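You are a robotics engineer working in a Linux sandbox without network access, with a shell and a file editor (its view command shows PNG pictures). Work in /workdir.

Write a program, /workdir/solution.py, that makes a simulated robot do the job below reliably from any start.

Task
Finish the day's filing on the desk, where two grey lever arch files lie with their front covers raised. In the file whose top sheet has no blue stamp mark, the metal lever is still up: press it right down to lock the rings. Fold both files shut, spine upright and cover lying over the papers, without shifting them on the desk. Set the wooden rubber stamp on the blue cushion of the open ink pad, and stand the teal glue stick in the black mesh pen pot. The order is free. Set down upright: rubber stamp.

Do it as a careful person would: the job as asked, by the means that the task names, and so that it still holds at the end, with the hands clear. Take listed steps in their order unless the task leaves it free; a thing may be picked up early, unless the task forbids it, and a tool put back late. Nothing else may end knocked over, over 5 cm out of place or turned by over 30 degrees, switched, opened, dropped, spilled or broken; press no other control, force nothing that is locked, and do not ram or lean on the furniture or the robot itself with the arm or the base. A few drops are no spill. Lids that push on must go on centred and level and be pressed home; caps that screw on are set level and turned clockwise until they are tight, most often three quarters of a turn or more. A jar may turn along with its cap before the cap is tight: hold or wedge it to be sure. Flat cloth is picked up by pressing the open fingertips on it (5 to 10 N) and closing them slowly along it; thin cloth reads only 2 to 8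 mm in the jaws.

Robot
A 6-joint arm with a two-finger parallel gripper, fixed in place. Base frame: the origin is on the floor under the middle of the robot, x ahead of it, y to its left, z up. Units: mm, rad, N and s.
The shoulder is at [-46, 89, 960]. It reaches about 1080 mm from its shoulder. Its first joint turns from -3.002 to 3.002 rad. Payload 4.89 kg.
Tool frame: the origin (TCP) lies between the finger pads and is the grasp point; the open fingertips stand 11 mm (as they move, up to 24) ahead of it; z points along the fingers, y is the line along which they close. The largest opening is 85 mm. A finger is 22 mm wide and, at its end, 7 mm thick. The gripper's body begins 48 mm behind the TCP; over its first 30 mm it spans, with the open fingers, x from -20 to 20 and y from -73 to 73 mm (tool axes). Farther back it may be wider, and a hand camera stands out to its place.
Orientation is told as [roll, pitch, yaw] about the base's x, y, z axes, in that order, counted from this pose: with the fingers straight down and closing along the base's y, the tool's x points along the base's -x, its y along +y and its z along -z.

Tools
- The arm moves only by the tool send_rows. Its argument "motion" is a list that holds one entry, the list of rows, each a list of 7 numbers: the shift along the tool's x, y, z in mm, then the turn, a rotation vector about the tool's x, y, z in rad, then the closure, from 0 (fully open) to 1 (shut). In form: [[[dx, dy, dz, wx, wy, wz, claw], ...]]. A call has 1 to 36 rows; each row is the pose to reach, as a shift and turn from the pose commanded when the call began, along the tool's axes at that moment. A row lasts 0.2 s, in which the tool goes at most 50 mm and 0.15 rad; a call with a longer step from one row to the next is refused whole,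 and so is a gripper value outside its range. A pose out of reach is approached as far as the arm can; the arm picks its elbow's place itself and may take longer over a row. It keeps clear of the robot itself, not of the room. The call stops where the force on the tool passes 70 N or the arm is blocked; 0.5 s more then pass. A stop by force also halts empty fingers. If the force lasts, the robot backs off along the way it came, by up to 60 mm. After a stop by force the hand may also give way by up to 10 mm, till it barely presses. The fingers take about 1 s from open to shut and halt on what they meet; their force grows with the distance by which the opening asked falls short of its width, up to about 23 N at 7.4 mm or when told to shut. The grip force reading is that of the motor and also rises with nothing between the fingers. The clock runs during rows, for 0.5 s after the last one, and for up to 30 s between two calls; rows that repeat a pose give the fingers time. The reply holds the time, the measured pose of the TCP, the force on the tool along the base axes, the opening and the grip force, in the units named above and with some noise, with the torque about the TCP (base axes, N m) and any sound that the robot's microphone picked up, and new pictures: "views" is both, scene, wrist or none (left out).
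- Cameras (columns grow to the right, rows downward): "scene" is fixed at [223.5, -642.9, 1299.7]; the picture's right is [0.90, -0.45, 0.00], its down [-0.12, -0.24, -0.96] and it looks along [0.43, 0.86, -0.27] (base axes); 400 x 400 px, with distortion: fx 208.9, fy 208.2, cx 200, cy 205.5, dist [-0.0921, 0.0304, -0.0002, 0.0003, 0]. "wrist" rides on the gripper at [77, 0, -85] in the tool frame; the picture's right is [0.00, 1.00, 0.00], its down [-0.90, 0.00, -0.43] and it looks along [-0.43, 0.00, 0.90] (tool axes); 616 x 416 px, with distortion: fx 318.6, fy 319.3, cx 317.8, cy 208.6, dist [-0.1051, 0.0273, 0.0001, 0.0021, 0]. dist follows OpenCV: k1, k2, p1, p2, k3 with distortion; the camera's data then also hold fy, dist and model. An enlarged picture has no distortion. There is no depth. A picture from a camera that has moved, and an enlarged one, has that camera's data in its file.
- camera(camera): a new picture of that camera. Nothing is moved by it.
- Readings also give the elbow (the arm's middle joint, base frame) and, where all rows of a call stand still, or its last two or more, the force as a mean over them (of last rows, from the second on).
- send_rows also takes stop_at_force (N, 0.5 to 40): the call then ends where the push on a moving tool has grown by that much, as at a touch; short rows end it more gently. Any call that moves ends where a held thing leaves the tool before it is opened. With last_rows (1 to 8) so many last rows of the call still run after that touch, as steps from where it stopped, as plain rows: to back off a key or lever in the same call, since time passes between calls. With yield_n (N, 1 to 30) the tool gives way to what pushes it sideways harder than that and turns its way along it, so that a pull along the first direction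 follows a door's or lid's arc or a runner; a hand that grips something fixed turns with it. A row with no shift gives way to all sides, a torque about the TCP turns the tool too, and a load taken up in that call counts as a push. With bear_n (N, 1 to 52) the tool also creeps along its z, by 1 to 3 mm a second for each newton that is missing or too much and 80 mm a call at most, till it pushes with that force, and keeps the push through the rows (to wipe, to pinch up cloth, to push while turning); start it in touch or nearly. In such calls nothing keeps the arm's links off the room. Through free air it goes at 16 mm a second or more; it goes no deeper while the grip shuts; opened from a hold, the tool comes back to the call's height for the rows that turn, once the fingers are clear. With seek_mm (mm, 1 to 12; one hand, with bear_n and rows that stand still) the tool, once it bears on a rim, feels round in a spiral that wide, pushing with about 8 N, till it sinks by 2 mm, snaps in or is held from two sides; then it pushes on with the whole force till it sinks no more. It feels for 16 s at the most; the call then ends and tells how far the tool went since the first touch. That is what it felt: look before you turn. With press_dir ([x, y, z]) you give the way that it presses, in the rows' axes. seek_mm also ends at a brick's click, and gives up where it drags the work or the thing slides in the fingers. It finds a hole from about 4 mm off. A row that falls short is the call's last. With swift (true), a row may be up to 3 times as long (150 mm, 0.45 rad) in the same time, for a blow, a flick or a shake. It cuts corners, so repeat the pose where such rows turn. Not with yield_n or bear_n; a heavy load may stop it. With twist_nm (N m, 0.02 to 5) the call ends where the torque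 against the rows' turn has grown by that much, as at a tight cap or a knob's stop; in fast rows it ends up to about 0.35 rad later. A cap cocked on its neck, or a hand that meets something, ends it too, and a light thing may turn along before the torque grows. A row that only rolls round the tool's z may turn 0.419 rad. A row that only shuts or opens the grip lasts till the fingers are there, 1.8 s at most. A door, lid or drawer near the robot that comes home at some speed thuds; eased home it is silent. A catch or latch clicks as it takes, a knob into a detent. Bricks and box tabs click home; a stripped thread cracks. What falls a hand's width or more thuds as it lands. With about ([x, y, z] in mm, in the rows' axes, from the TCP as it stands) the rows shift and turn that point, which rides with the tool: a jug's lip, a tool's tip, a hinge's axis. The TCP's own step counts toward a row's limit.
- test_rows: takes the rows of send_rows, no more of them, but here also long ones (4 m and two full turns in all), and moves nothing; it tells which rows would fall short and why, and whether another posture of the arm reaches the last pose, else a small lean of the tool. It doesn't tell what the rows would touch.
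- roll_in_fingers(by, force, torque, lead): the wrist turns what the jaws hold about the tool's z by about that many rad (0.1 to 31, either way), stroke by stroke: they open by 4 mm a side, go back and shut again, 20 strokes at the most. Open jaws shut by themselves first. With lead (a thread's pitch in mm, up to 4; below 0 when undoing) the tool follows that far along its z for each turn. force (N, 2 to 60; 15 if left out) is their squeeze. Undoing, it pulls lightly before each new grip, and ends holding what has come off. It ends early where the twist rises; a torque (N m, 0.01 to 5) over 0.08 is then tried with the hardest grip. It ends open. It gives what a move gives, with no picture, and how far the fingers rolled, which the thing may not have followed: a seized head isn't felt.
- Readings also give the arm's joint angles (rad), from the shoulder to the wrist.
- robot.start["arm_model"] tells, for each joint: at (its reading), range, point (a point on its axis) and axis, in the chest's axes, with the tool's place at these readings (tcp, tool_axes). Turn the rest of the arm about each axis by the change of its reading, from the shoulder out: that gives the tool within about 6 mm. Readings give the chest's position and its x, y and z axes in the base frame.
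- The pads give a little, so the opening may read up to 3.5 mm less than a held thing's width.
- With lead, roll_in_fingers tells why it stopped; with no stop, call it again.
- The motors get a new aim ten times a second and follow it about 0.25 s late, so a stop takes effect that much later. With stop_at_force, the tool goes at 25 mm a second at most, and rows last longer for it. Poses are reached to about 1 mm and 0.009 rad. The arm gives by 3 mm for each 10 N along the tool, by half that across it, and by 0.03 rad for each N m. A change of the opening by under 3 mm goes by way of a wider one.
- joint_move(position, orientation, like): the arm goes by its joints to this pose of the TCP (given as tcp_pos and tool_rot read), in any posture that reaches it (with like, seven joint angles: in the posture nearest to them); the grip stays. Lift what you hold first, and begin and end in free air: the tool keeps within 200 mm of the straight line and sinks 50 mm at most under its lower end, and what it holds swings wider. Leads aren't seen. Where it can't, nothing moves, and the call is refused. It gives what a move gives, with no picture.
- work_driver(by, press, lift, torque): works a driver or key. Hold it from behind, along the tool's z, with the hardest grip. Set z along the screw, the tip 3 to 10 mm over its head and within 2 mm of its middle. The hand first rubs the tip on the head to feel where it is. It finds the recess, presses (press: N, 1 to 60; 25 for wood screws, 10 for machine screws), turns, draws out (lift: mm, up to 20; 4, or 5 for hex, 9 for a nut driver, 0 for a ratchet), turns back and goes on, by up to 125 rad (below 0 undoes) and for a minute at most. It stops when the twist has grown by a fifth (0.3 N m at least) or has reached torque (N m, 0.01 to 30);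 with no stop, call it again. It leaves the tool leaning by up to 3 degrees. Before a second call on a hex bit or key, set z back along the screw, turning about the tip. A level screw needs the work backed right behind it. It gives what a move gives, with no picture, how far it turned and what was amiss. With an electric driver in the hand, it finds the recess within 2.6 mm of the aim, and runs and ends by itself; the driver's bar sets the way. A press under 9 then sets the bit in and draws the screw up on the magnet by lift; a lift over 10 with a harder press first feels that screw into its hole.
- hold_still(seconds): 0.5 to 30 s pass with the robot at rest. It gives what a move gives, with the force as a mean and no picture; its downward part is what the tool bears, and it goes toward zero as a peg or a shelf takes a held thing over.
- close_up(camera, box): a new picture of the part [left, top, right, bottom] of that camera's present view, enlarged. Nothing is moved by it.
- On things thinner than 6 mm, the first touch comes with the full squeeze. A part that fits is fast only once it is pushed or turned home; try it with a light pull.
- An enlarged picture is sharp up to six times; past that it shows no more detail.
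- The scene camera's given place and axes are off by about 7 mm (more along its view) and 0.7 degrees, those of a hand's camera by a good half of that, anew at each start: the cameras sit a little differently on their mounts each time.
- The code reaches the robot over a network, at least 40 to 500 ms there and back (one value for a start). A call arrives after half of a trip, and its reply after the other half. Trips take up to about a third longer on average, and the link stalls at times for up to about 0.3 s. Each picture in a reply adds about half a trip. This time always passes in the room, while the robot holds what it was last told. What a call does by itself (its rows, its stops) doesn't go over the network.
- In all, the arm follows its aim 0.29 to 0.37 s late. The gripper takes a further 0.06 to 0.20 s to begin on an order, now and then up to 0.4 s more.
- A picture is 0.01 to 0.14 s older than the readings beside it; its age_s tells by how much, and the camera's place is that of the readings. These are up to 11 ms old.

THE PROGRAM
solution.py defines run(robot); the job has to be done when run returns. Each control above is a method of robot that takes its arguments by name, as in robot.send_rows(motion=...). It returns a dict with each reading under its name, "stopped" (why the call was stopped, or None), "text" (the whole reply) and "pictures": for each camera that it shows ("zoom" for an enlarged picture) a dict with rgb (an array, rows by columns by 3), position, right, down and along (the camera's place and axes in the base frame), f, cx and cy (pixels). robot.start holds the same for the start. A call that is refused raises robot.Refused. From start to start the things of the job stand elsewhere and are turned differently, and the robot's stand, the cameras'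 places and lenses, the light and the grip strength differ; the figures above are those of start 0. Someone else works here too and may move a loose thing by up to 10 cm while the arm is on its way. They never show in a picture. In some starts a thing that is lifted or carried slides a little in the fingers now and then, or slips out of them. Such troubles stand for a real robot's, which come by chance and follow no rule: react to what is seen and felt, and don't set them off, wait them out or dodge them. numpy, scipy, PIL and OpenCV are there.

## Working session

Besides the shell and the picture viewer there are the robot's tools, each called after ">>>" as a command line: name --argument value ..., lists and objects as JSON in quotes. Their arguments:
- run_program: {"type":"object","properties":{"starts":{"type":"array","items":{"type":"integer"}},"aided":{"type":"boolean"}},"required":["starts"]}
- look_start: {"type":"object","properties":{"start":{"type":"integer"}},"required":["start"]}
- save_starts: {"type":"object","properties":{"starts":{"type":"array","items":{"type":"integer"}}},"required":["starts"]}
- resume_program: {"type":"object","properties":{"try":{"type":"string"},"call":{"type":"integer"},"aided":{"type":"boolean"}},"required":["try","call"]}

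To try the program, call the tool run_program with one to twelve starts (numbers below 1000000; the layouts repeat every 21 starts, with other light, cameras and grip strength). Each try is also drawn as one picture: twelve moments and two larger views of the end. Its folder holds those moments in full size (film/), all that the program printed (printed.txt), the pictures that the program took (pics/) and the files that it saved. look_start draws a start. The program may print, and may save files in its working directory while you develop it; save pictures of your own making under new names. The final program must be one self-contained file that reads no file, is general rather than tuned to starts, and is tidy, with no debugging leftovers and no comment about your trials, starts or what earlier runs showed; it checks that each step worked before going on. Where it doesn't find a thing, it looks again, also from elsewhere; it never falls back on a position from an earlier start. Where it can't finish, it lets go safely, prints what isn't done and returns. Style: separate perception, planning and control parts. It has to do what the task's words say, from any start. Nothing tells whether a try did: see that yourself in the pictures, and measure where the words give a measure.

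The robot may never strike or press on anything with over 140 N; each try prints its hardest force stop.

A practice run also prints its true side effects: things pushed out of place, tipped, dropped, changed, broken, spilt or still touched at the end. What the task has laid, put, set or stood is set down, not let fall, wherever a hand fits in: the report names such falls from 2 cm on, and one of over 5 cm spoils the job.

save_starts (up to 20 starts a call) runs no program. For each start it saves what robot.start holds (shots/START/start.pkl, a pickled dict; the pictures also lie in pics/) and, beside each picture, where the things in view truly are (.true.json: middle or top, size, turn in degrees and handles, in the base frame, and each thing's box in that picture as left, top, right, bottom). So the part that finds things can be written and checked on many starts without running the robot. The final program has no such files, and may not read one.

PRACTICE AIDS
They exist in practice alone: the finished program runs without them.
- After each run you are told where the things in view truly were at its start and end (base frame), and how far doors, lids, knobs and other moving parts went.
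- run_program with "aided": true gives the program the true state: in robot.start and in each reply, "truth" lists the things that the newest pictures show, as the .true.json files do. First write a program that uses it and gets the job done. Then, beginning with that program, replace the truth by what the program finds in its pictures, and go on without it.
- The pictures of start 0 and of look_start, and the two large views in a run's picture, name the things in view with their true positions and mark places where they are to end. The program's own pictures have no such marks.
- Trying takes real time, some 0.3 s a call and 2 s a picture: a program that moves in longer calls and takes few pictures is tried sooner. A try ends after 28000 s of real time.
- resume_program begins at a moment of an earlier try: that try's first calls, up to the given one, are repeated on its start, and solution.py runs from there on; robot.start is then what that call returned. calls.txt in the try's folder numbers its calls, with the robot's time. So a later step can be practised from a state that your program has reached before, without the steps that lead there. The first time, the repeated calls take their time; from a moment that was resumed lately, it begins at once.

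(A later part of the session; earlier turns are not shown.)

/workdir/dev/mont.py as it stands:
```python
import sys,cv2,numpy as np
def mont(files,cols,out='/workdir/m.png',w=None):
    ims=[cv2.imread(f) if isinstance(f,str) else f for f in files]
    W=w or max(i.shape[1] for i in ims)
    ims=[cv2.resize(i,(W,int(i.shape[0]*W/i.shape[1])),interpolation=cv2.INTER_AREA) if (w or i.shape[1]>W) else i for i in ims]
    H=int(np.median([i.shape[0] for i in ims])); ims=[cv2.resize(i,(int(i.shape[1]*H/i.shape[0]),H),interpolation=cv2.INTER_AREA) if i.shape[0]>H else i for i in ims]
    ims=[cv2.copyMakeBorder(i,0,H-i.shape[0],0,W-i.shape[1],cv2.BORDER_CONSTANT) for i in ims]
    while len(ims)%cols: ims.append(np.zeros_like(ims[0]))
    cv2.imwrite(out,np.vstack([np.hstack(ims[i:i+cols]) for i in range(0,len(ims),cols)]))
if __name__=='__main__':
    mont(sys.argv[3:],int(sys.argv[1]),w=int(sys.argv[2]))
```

View /workdir/m.png

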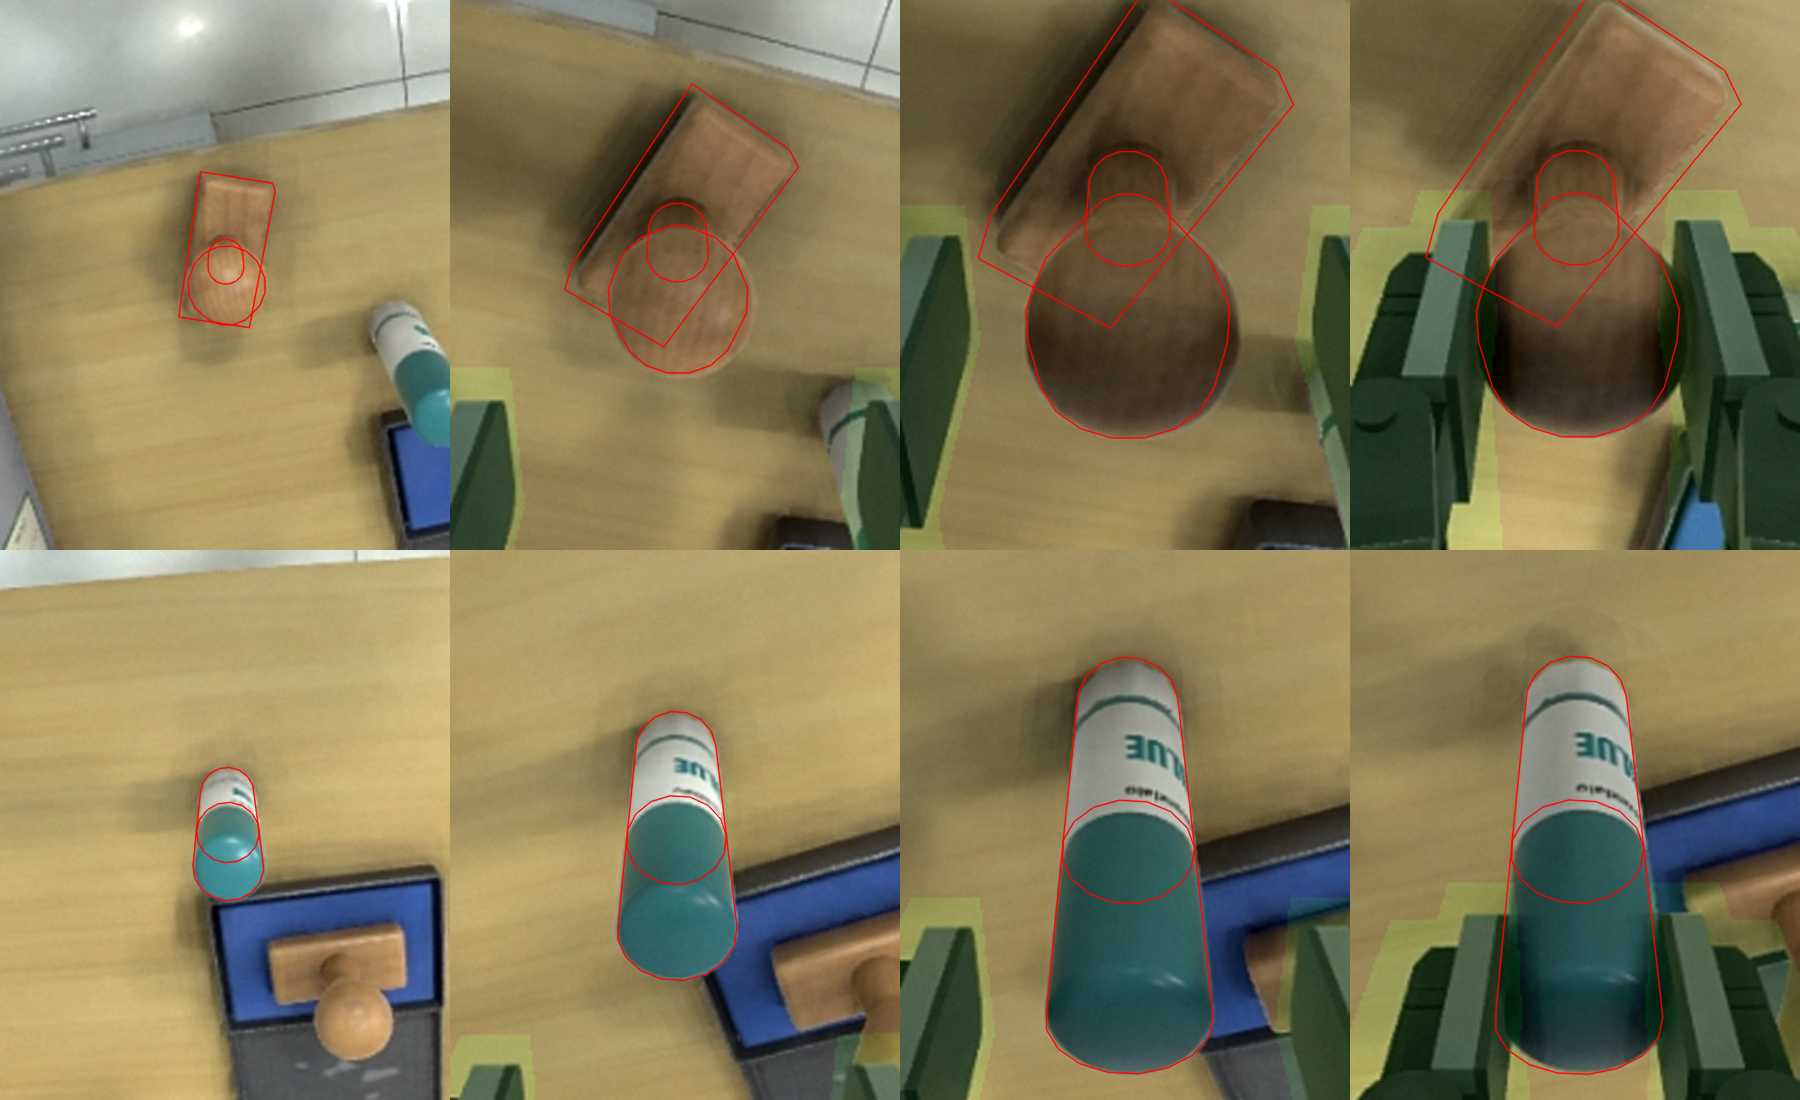

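```bash
cd /workdir; wc -l dev/src/*.py dev/dbg.py dev/load.py; cat dev/build.sh; cat dev/src/10_head.py; cat dev/src/20_perception.py | head -400
```

```text
  165 dev/src/10_head.py
  545 dev/src/20_perception.py
  433 dev/src/30_planning.py
  107 dev/src/40_control.py
  388 dev/src/50_task.py
   84 dev/dbg.py
   23 dev/load.py
 1745 total
#!/bin/bash
cd /workdir
python3 - "$@" <<'P'
import sys,glob
parts=[open(f).read().strip('\n') for f in sorted(glob.glob('dev/src/*.py'))]
s='\n\n\n'.join(parts)+'\n'
for f in sys.argv[1:]: s+=open(f).read()
open('solution.py','w').write(s); compile(s,'solution.py','exec')
P
"""Finish the filing: lock the open lever, fold both files shut, put stamp and glue stick away.

The parts, in order: measures and geometry, perception, planning, control, the job.
Lengths are in mm, angles in rad unless a name says otherwise; poses are 4 x 4 matrices.
"""
import contextlib
import copy
import itertools
from dataclasses import dataclass, field

import cv2
import numpy as np
from scipy.ndimage import gaussian_filter1d, map_coordinates, uniform_filter
from scipy.optimize import least_squares, minimize
from scipy.spatial.transform import Rotation

# ======================================================================================
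# Measures
# ======================================================================================

DESK_HEIGHT = 750.0

# A file's frame lies in the middle of the fold between back board and spine: x runs along
# the fold away from the robot, y from the papers to the spine, z up.
FILE_HALF = 175.0                   # half of the fold's length
BOARD = 281.0                       # width of the back board
COVER = 281.0                       # width of the front cover
SPINE = 70.0
CARD = 2.5                          # thickness of the boards
COVER_STOP = np.radians(108)        # angle at which the cover rests against the spine
RING_REST = np.radians(70.5)        # spine angle at which the cover comes to lie on the rings
SHUT = np.radians([93.0, 100.0])    # spine and cover angles of a shut file
SHUT_HEIGHT = 41.0                  # of a shut cover, 130 mm from the spine
LEVER_PIVOT = np.array([19.0, -48.5, 17.0])
LEVER_LENGTH = 97.0
LEVER_UP = np.radians(68)

CUSHION_TOP = 14.0
POT_RADIUS = 40.0
POT_HEIGHT = 98.0
POT_FLOOR = 4.0
TRAY_HEIGHT = 330.0

FULL_OPENING = 85.0
RELEASE = 9.0                       # how much wider than a thing the fingers open to let it go
FINGER_HALF_WIDTH = 11.0
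FINGER_THICKNESS = 7.0
FINGERS_DOWN = np.diag([-1.0, 1.0, -1.0])
CAMERA_PLACE = np.array([77.0, 0.0, -85.0])
CAMERA_AXES = np.array([[0.0, -0.902, -0.432], [1.0, 0.0, 0.0], [0.0, -0.432, 0.902]])
UP = np.array([0.0, 0.0, 1.0])


class Trouble(Exception):
    """A step did not go as planned."""


class Slipped(Trouble):
    """The held thing has left the fingers."""


# ======================================================================================
# Geometry
# ======================================================================================

def unit(vector):
    vector = np.asarray(vector, float)
    return vector / np.linalg.norm(vector)


def heading(angle):
    return np.array([np.cos(angle), np.sin(angle), 0.0])


def bearing(vector):
    return float(np.arctan2(vector[1], vector[0]))


def turn(vector):
    """Rotation matrix of a rotation vector."""
    return cv2.Rodrigues(np.asarray(vector, float))[0]


def turn_between(first, second):
    """Rotation vector from one pose to another, in the axes of the first."""
    return Rotation.from_matrix(first[:3, :3].T @ second[:3, :3]).as_rotvec()


def axes_from(z, x_hint):
    z = unit(z)
    x = unit(x_hint - z * (z @ x_hint))
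    return np.column_stack([x, np.cross(z, x), z])


def pose(position, axes=np.eye(3)):
    matrix = np.eye(4)
    matrix[:3, :3], matrix[:3, 3] = axes, position
    return matrix


def level_pose(x, y, z, yaw):
    return pose([x, y, z], turn(yaw * UP))


def pose_with(point, at, axes):
    """The pose with these axes whose own `point` lies at `at`."""
    return pose(np.asarray(at, float) - axes @ np.asarray(point, float), axes)


def inverse(matrix):
    return pose(-matrix[:3, :3].T @ matrix[:3, 3], matrix[:3, :3].T)


def placed(matrix, points):
    return np.asarray(points, float) @ matrix[:3, :3].T + matrix[:3, 3]


def shifted(matrix, shift):
    return pose(matrix[:3, 3] + shift, matrix[:3, :3])


def corners(low, high):
    return np.array(list(itertools.product(*zip(low, high))), float)


def grid(low, high, step):
    """Points of a level grid at height 0, as an array of rows by columns by 3."""
    ticks = [np.arange(first, last + step / 2, step) for first, last in zip(low, high)]
    return np.stack(np.meshgrid(*ticks, [0.0], indexing="ij"), axis=-1)[:, :, 0]


def gap(first, second):
    """Distance and angle between two poses."""
    return (np.linalg.norm(first[:3, 3] - second[:3, 3]),
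            np.linalg.norm(turn_between(first, second)))


def in_steps(start, poses, step, angle_step=0.11):
    """Straight stretches from `start` through `poses`, cut into short steps."""
    steps = []
    for end in poses:
        shift, spin = end[:3, 3] - start[:3, 3], turn_between(start, end)
        count = int(np.ceil(max(1.0, np.linalg.norm(shift) / step,
                                np.linalg.norm(spin) / angle_step)))
        steps += [pose(start[:3, 3] + shift * part, start[:3, :3] @ turn(spin * part))
                  for part in np.arange(1, count + 1) / count]
        start = end
    return steps


def tip_length(opening):
    """How far the fingertips stand ahead of the TCP."""
    return 24.0 - 13.0 * (opening / FULL_OPENING) ** 2.3


def cover_frame(spine_angle, cover_angle=COVER_STOP):
    """The cover in its file's frame: y from its fold to its free edge, z to its inside."""
    return pose(SPINE * np.array([0.0, np.cos(spine_angle), np.sin(spine_angle)]),
                turn([spine_angle + cover_angle, 0.0, 0.0]))


def lever_end(angle, radius=LEVER_LENGTH):
    return LEVER_PIVOT + radius * np.array([-np.cos(angle), 0.0, np.sin(angle)])


# ======================================================================================
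# Perception: pictures and colours
# ======================================================================================

def ramp(values, zero, one):
    return np.clip((values - zero) / (one - zero), 0.0, 1.0)


def tints(rgb):
    """Redness and blueness (log ratios to green) and brightness of every pixel."""
    smooth = cv2.GaussianBlur(rgb.astype(np.float32), (0, 0), 0.8) + 4.0
    return np.dstack([np.log(smooth[..., 0] / smooth[..., 1]),
                      np.log(smooth[..., 2] / smooth[..., 1]), smooth.mean(axis=2)])


def desk_tint(rgb):
    """The tint of the desk's yellow wood under the present light, or None if none is in view."""
    pixels = tints(rgb).reshape(-1, 3)
    grey = pixels[(np.abs(pixels[:, 0] - pixels[:, 1]) < 0.3) & (pixels[:, 2] > 30)]
    offset = np.abs(pixels - np.median(grey, axis=0) - [0.18, -0.45, 0.0])
    wood = pixels[(offset[:, 0] < 0.09) & (offset[:, 1] < 0.16)]
    return np.median(wood, axis=0) if len(wood) > 0.02 * len(pixels) else None


@dataclass
class Optics:
    """What all pictures of the hand's camera share."""
    wood: np.ndarray = None
    mount: np.ndarray = field(default_factory=lambda: np.eye(4))


class View:
    """A picture of the hand's camera, its pixels sorted by colour (0 to 1 for each)."""

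    def __init__(self, picture, optics, tool, opening):
        self.optics, self.tool = optics, tool
        axes = np.column_stack([picture[key] for key in ("right", "down", "along")])
        self.given = pose(picture["position"], axes)
        self.focal = np.array([picture["f"], picture.get("fy", picture["f"])])
        self.centre = np.array([picture["cx"], picture["cy"]])
        self.distortion = picture.get("dist", np.zeros(5))
        self.clear = np.ones(picture["rgb"].shape[:2], np.float32)
        self.hide_hand(opening)
        self.sort_colours(picture["rgb"])

    @property
    def camera(self):
        return self.given @ self.optics.mount

    def project(self, points, camera=None):
        camera = self.camera if camera is None else camera
        local = (points - camera[:3, 3]) @ camera[:3, :3]
        flat = local[..., :2] / np.maximum(local[..., 2:], 1.0)
        square = np.minimum((flat ** 2).sum(axis=-1, keepdims=True), 2.5)
        k1, k2, p1, p2, _ = self.distortion
        skew = np.clip(flat, -2, 2) @ [[p2], [p1]]
        flat = flat * (1 + k1 * square + k2 * square ** 2 + 2 * skew) + square * [p2, p1]
        return np.clip(flat * self.focal + self.centre, -5000, 5000)

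    def at(self, image, pixels):
        """Values of an image of this view at pixels; 0 outside."""
        return map_coordinates(image, [pixels[..., 1], pixels[..., 0]], order=1)

    def evidence(self, colour, points):
        """For points in space: 1 if the colour shows there, -1 if not, 0 if they are not seen."""
        return self.at((2 * self.colours[colour] - 1) * self.clear, self.project(points))

    def hide(self, points):
        """Leave out of account the convex hull of these points."""
        hull = cv2.convexHull(np.round(self.project(points)).astype(np.int32))
        cv2.fillConvexPoly(self.clear, hull, 0.0)

    def without(self, hulls):
        view = copy.copy(self)
        view.clear = self.clear.copy()
        for points in hulls:
            view.hide(points)
        return view

    def hide_hand(self, opening):
        inner, tip = opening / 2, tip_length(opening)
        pad = corners((-13, inner - 1.5, tip - 40), (13, inner + 9, tip + 1))
        holder = corners((-10, inner, tip - 45), (10, inner + 17, tip - 5))
        link = corners((-20, inner - 6, -50), (20, inner / 2 + 54, tip - 46))
        for part, side in itertools.product((pad, holder, link), (-1, 1)):
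            self.hide(placed(self.tool, part * [1, side, 1]))
        self.hide(placed(self.tool, corners((-20, -45, -62), (22, 45, -52))))

    def sort_colours(self, rgb):
        red, blue, light = np.moveaxis(tints(rgb) - self.optics.wood * [1, 1, 0], 2, 0)
        wood = ramp(np.abs(red), 0.09, 0.04) * ramp(np.abs(blue), 0.3, 0.15)
        lit = light[(wood > 0.5) & (self.clear > 0)]
        usual = np.median(lit) if len(lit) > 0.05 * light.size else self.optics.wood[2]
        light = light / usual
        self.colours = {
            "wood": wood * ramp(light, 0.3, 0.45),
            "ruddy": ramp(red, 0.03, 0.09) * ramp(blue, -0.3, -0.15) * ramp(blue, 0.45, 0.3),
            "teal": ramp(red, -0.25, -0.5) * ramp(blue, 0.8, 0.65),
            "blue": ramp(blue, 0.6, 0.85) * ramp(red, -0.2, -0.35),
            "orange": ramp(blue, -0.4, -0.6),
            "ink": ramp(blue - red, 0.3, 1.3),
            "pale": 0.5 * ramp(blue, 0.1, 0.3),     # shared with the files, so it proves nothing
            "dark": ramp(light, 0.75, 0.35),
        }
        plain = rgb.astype(np.float32) / usual
        self.contrast = [plain[..., 2] - plain[..., 0], 0.6 * plain.mean(axis=2)]


# ======================================================================================
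# Perception: the desk and the files
# ======================================================================================

CELL = 4.0


def desk_map(views, yaw):
    """From above, along axes turned by `yaw`: the places, bare wood, and what was seen."""
    points = placed(level_pose(0, 0, DESK_HEIGHT, yaw), grid((-1440, -1440), (1440, 1440), CELL))
    bare, seen = np.zeros((2, *points.shape[:2]), np.float32)
    for view in views:
        pixels = view.project(points)
        bare = np.maximum(bare, view.at(view.colours["wood"] * view.clear, pixels))
        seen = np.maximum(seen, view.at(view.clear, pixels))
    solid = cv2.erode(bare, np.ones((5, 5))) > 0.7
    labels = cv2.connectedComponents(cv2.dilate(solid.astype(np.uint8), np.ones((21, 21))))[1]
    return points, bare * (labels == np.bincount(labels[solid], minlength=1).argmax()), seen


def desk_direction(views):
    """The compass angle from the desk's front edge to its back."""
    points, bare, seen = desk_map(views, 0.0)
    smooth = cv2.GaussianBlur(bare, (0, 0), 2.0)
    along_x, along_y = np.gradient(smooth)
    weights = (along_x ** 2 + along_y ** 2) * (cv2.erode(seen, np.ones((13, 13))) > 0.9)
    votes = np.histogram(np.arctan2(along_y, along_x) % (np.pi / 2), 180, (0, np.pi / 2),
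                         weights=weights)[0]
    edge = np.radians(0.5 * gaussian_filter1d(votes, 3.0, mode="wrap").argmax() + 0.25)
    wood = points[smooth > 0.7]
    return max(edge + np.pi / 2 * np.arange(-2, 2),
               key=lambda angle: np.percentile(wood @ heading(angle), 2))


@dataclass(eq=False)
class File:
    frame: np.ndarray
    spine: float = 0.0
    cover: float = COVER_STOP

    def boards(self):
        """Frame and width of back board, spine and cover; each reaches along its frame's y."""
        return [(self.frame @ pose([0, -BOARD, 0]), BOARD),
                (self.frame @ pose([0, 0, 0], turn([self.spine, 0, 0])), SPINE),
                (self.frame @ cover_frame(self.spine, self.cover), COVER)]

    @property
    def raised(self):
        return self.spine < RING_REST / 2

    def overhang(self):
        """How far the spine reaches out from the back board."""
        return SPINE * max(np.cos(self.spine), 0.0)

    def changed(self, change):
        x, y, z, yaw, spine, cover = change
        return File(self.frame @ level_pose(x, y, z, yaw), self.spine + spine, self.cover + cover)

    def hides(self, eye, points):
        """Which points lie behind a board, or nearly so, as seen from `eye`."""
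        hidden = np.zeros(len(points), bool)
        for frame, width in self.boards():
            start, ends = placed(inverse(frame), eye), placed(inverse(frame), points)
            part = start[2] / (start[2] - ends[:, 2] + 1e-9)
            x, y, _ = (start + part[:, None] * (ends - start)).T
            hidden |= ((part > 0) & (part < 0.985) & (np.abs(x) < FILE_HALF + 6)
                       & (np.abs(y - width / 2) < width / 2 + 6))
        return hidden

    def outline(self, eye):
        """Points on the boards' outer rims as seen from `eye`, and the rims' directions."""
        points, directions = [], []
        for index, (frame, width) in enumerate(self.boards()):
            rims = [(side * FILE_HALF, y, side, 0) for side in (-1, 1)
                    for y in np.arange(12.0, width - 8, 14.0)]
            if index != 1:
                rims += [(x, width * index / 2, 0, index - 1) for x in np.arange(-161.0, 162, 14)]
            rims, local = np.array(rims), placed(inverse(frame), eye)
            facing = ((local[:2] - rims[:, :2]) * rims[:, 2:]).sum(axis=1) > 0
            depth = np.where(facing, -1, 1) * np.sign(local[2]) * CARD / 2
            points.append(placed(frame, np.column_stack([rims[:, :2], depth])))
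            directions.append(rims[:, [3, 2]] @ frame[:3, :2].T)
        return np.vstack(points), np.vstack(directions)


def spot_files(views, yaw):
    """Rough places of files: covered oblongs with bare desk beside and behind them."""
    points, bare, _ = desk_map(views, yaw)

    def mean(x, y):
        low, high = np.round(np.transpose([x, y]) / CELL).astype(int)
        return np.roll(uniform_filter(bare, high - low), -((low + high) // 2), (0, 1))

    score = ((1 - mean((-FILE_HALF, FILE_HALF), (-BOARD, 0))) ** 3
             * mean((-120, FILE_HALF), (-BOARD - 20, -BOARD))
             * mean((FILE_HALF, FILE_HALF + 20), (-BOARD, -40)))
    files = []
    while score.max() > 0.3:
        x, y, _ = best = points[np.unravel_index(score.argmax(), score.shape)]
        files.append(File(level_pose(x, y, DESK_HEIGHT + 1.0, yaw)))
        score[np.linalg.norm(points - best, axis=2) < 300] = 0.0
    return files


def find_edges(view, points, directions, reach):
    """Across each edge point: the normal, the pixel of the sharpest change, and its strength."""
    pixels = view.project(points)
    along = view.project(points + directions) - pixels
    along /= np.linalg.norm(along, axis=1, keepdims=True) + 1e-9
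    normals = along[:, ::-1] * [1, -1]
    steps = np.arange(-reach - 1.5, reach + 1.6, 0.5)
    probes = (pixels[:, None, None] + steps[:, None, None] * normals[:, None, None]
              + np.arange(-2, 3)[:, None] * along[:, None, None])
    profiles = np.array([view.at(image, probes).mean(axis=2) for image in view.contrast])
    change = np.linalg.norm(profiles[..., 4:] - profiles[..., :-4], axis=0)
    steps = steps[2:-2]
    best = 1 + (change * (1 - 0.4 * (steps / reach) ** 2))[:, 1:-1].argmax(axis=1)
    before, peak, after = (change[np.arange(len(best)), best + step] for step in (-1, 0, 1))
    offset = steps[best] + np.clip(0.25 * (after - before) / (2 * peak - before - after + 1e-6),
                                   -0.5, 0.5)
    strength = np.where(view.at(view.clear, probes).min(axis=(1, 2)) > 0.9, peak, np.nan)
    return normals, pixels + offset[:, None] * normals, strength


def fit_files(views, files, others=(), calibrate=False):
    """Fit files to the edges in the views, if asked with the camera's place on its mount.

    Returns the fitted files and, for each, the share of its visible outline that was found.
    """
    optics = views[0].optics
    mount = optics.mount
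    spread = np.concatenate([np.repeat([4.0, 0.006], 3) * (1.0 if calibrate else 1e-3),
                             *[[20.0, 20.0, 0.5, 0.05, 0.005, 0.02]] * len(files)])

    def unpack(values):
        changes = (values * spread).reshape(-1, 6)
        return (mount @ pose(changes[0, :3], turn(changes[0, 3:])),
                [file.changed(change) for file, change in zip(files, changes[1:])])

    def match(fitted, reach):
        matches, counts = [], np.zeros((len(files), 2))
        for view, (index, file) in itertools.product(views, enumerate(fitted)):
            eye = view.camera[:3, 3]
            points, directions = file.outline(eye)
            normals, pixels, strength = find_edges(view, points, directions, reach)
            visible = np.isfinite(strength) & ~np.any(
                [other.hides(eye, points) for other in [*fitted, *others]], axis=0)
            good = visible & (strength > 0.04)
            leeway = np.maximum(1.2, 2.0 * view.focal[0] / np.linalg.norm(points - eye, axis=1))
            near = np.linalg.norm(pixels - view.project(points), axis=1) < leeway
            counts[index] += (good & near).sum(), visible.sum()
            matches.append((view, index, eye, good, normals[good], pixels[good]))
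        return matches, counts[:, 0] / np.maximum(counts[:, 1], 30)

    def misses(values, matches, scale):
        trial, fitted = unpack(values)
        errors = np.concatenate([
            ((view.project(fitted[index].outline(eye)[0][good], view.given @ trial) - pixels)
             * normals).sum(axis=1) for view, index, eye, good, normals, pixels in matches])
        return np.append(np.sign(errors) * scale * np.sqrt(np.log1p((errors / scale) ** 2)), values)

    values = np.zeros(len(spread))
    for reach in (12, 8, 5, 3, 2):
        matches = match(unpack(values)[1], reach)[0]
        values = least_squares(misses, values, args=(matches, reach / 4), max_nfev=8).x
        optics.mount = unpack(values)[0]
    fitted = unpack(values)[1]
    return fitted, match(fitted, 4)[1]


def ink_area(views, file):
    """The area of blue ink on a file's top sheet that shows in every view of the whole sheet."""
    sheet = placed(file.frame, grid((-150, -260), (150, -70), 2.0).reshape(-1, 3) + 3.0 * UP)
    areas = []
    for view in views:
        pixels = view.project(sheet)
        shown = (view.at(view.clear, pixels) > 0.9) & ~file.hides(view.camera[:3, 3], sheet)
        if shown.mean() > 0.9:
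            ink = view.at(view.colours["ink"], pixels[shown])
            areas.append(4.0 * np.sum(ink > np.median(ink) + 0.12))
    return min(areas, default=None)


@dataclass
class Desk:
    """The desk top between two corners in its frame, and the letter trays on it."""
    frame: np.ndarray
    low: np.ndarray
    high: np.ndarray
    trays: list


def measure_desk(views, yaw):
    points, bare, _ = desk_map(views, yaw)
    frame = level_pose(0, 0, DESK_HEIGHT, yaw)
    local = placed(inverse(frame), points)[..., :2]
    wood = local[cv2.erode(bare, np.ones((5, 5))) > 0.7]
    low, high = wood.min(axis=0) - 2 * CELL, wood.max(axis=0) + 2 * CELL
    votes = np.array([view.evidence("orange", points) for view in views])
    orange = ((votes.max(axis=0) > 0.5) & (votes.min(axis=0) > -0.5)).astype(np.uint8)
    tray = local[cv2.erode(orange, np.ones((5, 5))) > 0]
    trays = [(tray.min(axis=0) - 25.0, tray.max(axis=0) + 25.0)] if len(tray) else []
    return Desk(frame, low, high, trays)


# ======================================================================================
# Perception: the small things
# ======================================================================================

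def lathe(*profile):
    """Points of a turned shape, from (radius, height) pairs."""
    return np.array([radius * heading(angle) + height * UP for radius, height in profile
                     for angle in np.arange(16) * np.pi / 8])


def hoop(inner, outer, low, high):
    """The convex pieces of a ring."""
    rounds = lathe((inner, low), (inner, high), (outer, low), (outer, high)).reshape(4, 16, 3)
    return [rounds[:, [index - 1, index]].reshape(-1, 3) for index in range(16)]


def lying(axis, angle, points):
    """The pose of a shape that is tipped over about an axis and rests on the ground."""
    axes = turn(angle * np.array(axis, float))
    return pose(-(points @ axes[2]).min() * UP, axes)


@dataclass(eq=False)
class Kind:
    """How a thing looks: convex pieces by colour (the telling colour last), a point amid that
    colour, and the turns that tip it over."""
    name: str
    pieces: dict
    mark: tuple
    round: bool
    tumbles: tuple = ()
    width: float = 0.0              # of the part that is gripped,
    hold: float = 0.0               # the height of that part,
    depth: float = 0.0              # and how far past it the fingertips reach

    @property
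    def colour(self):
        return list(self.pieces)[-1]

    @property
    def points(self):
        return np.vstack([piece for pieces in self.pieces.values() for piece in pieces])

    @property
    def rests(self):
        return [np.eye(4)] + [lying(axis, angle, self.points) for axis, angle in self.tumbles]


STAMP = Kind("rubber stamp",
             {"ruddy": [corners((-31, -16, 3), (31, 16, 20)), lathe((7.5, 20), (7.5, 36)),
                        lathe((7.5, 36), (14.5, 56), (15, 62), (12, 72), (5, 78))]},
             mark=(0, 0, 61), round=False, width=30.0, hold=61.0, depth=13.0,
             tumbles=(((1, 0, 0), 1.59), ((0, 1, 0), 1.93)))
GLUE = Kind("glue stick",
            {"pale": [lathe((12.2, 0), (12.2, 58))], "teal": [lathe((12.2, 58), (12.2, 97))]},
            mark=(0, 0, 80), round=True, width=24.5, hold=88.0, depth=8.0,
            tumbles=(((1, 0, 0), np.pi / 2),))
PAD = Kind("ink pad", {"blue": [corners((-48, -29, CUSHION_TOP), (48, 29, CUSHION_TOP))]},
           mark=(0, 0, CUSHION_TOP), round=False)
POT = Kind("pen pot", {"dark": [lathe((39, 0), (39, 8)), *hoop(37, 40, 91, POT_HEIGHT)]},
           mark=(0, 0, 4), round=True)
HOMES = {STAMP: PAD, GLUE: POT}


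def overlap(kind, frame, view):
    """Pixel counts: those that agree with a thing's silhouette less those that do not,
    and of its telling colour those that should show, and all."""
    hulls = {colour: [cv2.convexHull(view.project(placed(frame, piece)).astype(np.float32))[:, 0]
                      for piece in pieces] for colour, pieces in kind.pieces.items()}
    outline = np.vstack([hull for group in hulls.values() for hull in group])
    whole = max(map(cv2.contourArea, hulls[kind.colour]))
    low = np.clip(outline.min(axis=0) - 2, 0, view.clear.shape[::-1]).astype(int)
    high = np.clip(outline.max(axis=0) + 3, 0, view.clear.shape[::-1]).astype(int)
    if np.any(high <= low):
        return np.zeros(3)
    crop = np.s_[low[1]:high[1], low[0]:high[0]]
    clear, agreed = view.clear[crop], 0.0
    for colour, group in hulls.items():
        fine = np.zeros(np.multiply(clear.shape, 3), np.uint8)
        for hull in group:
            cv2.fillConvexPoly(fine, np.round((3 * (hull - low) + 1) * 16).astype(np.int32),
                               255, shift=4)
        mask = cv2.resize(fine, clear.shape[::-1], interpolation=cv2.INTER_AREA) / 255.0
        agreed = agreed + mask * (2 * view.colours[colour][crop] - 1 - agreed)
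    return np.array([np.sum(agreed * clear), np.sum(mask * clear), whole])
```

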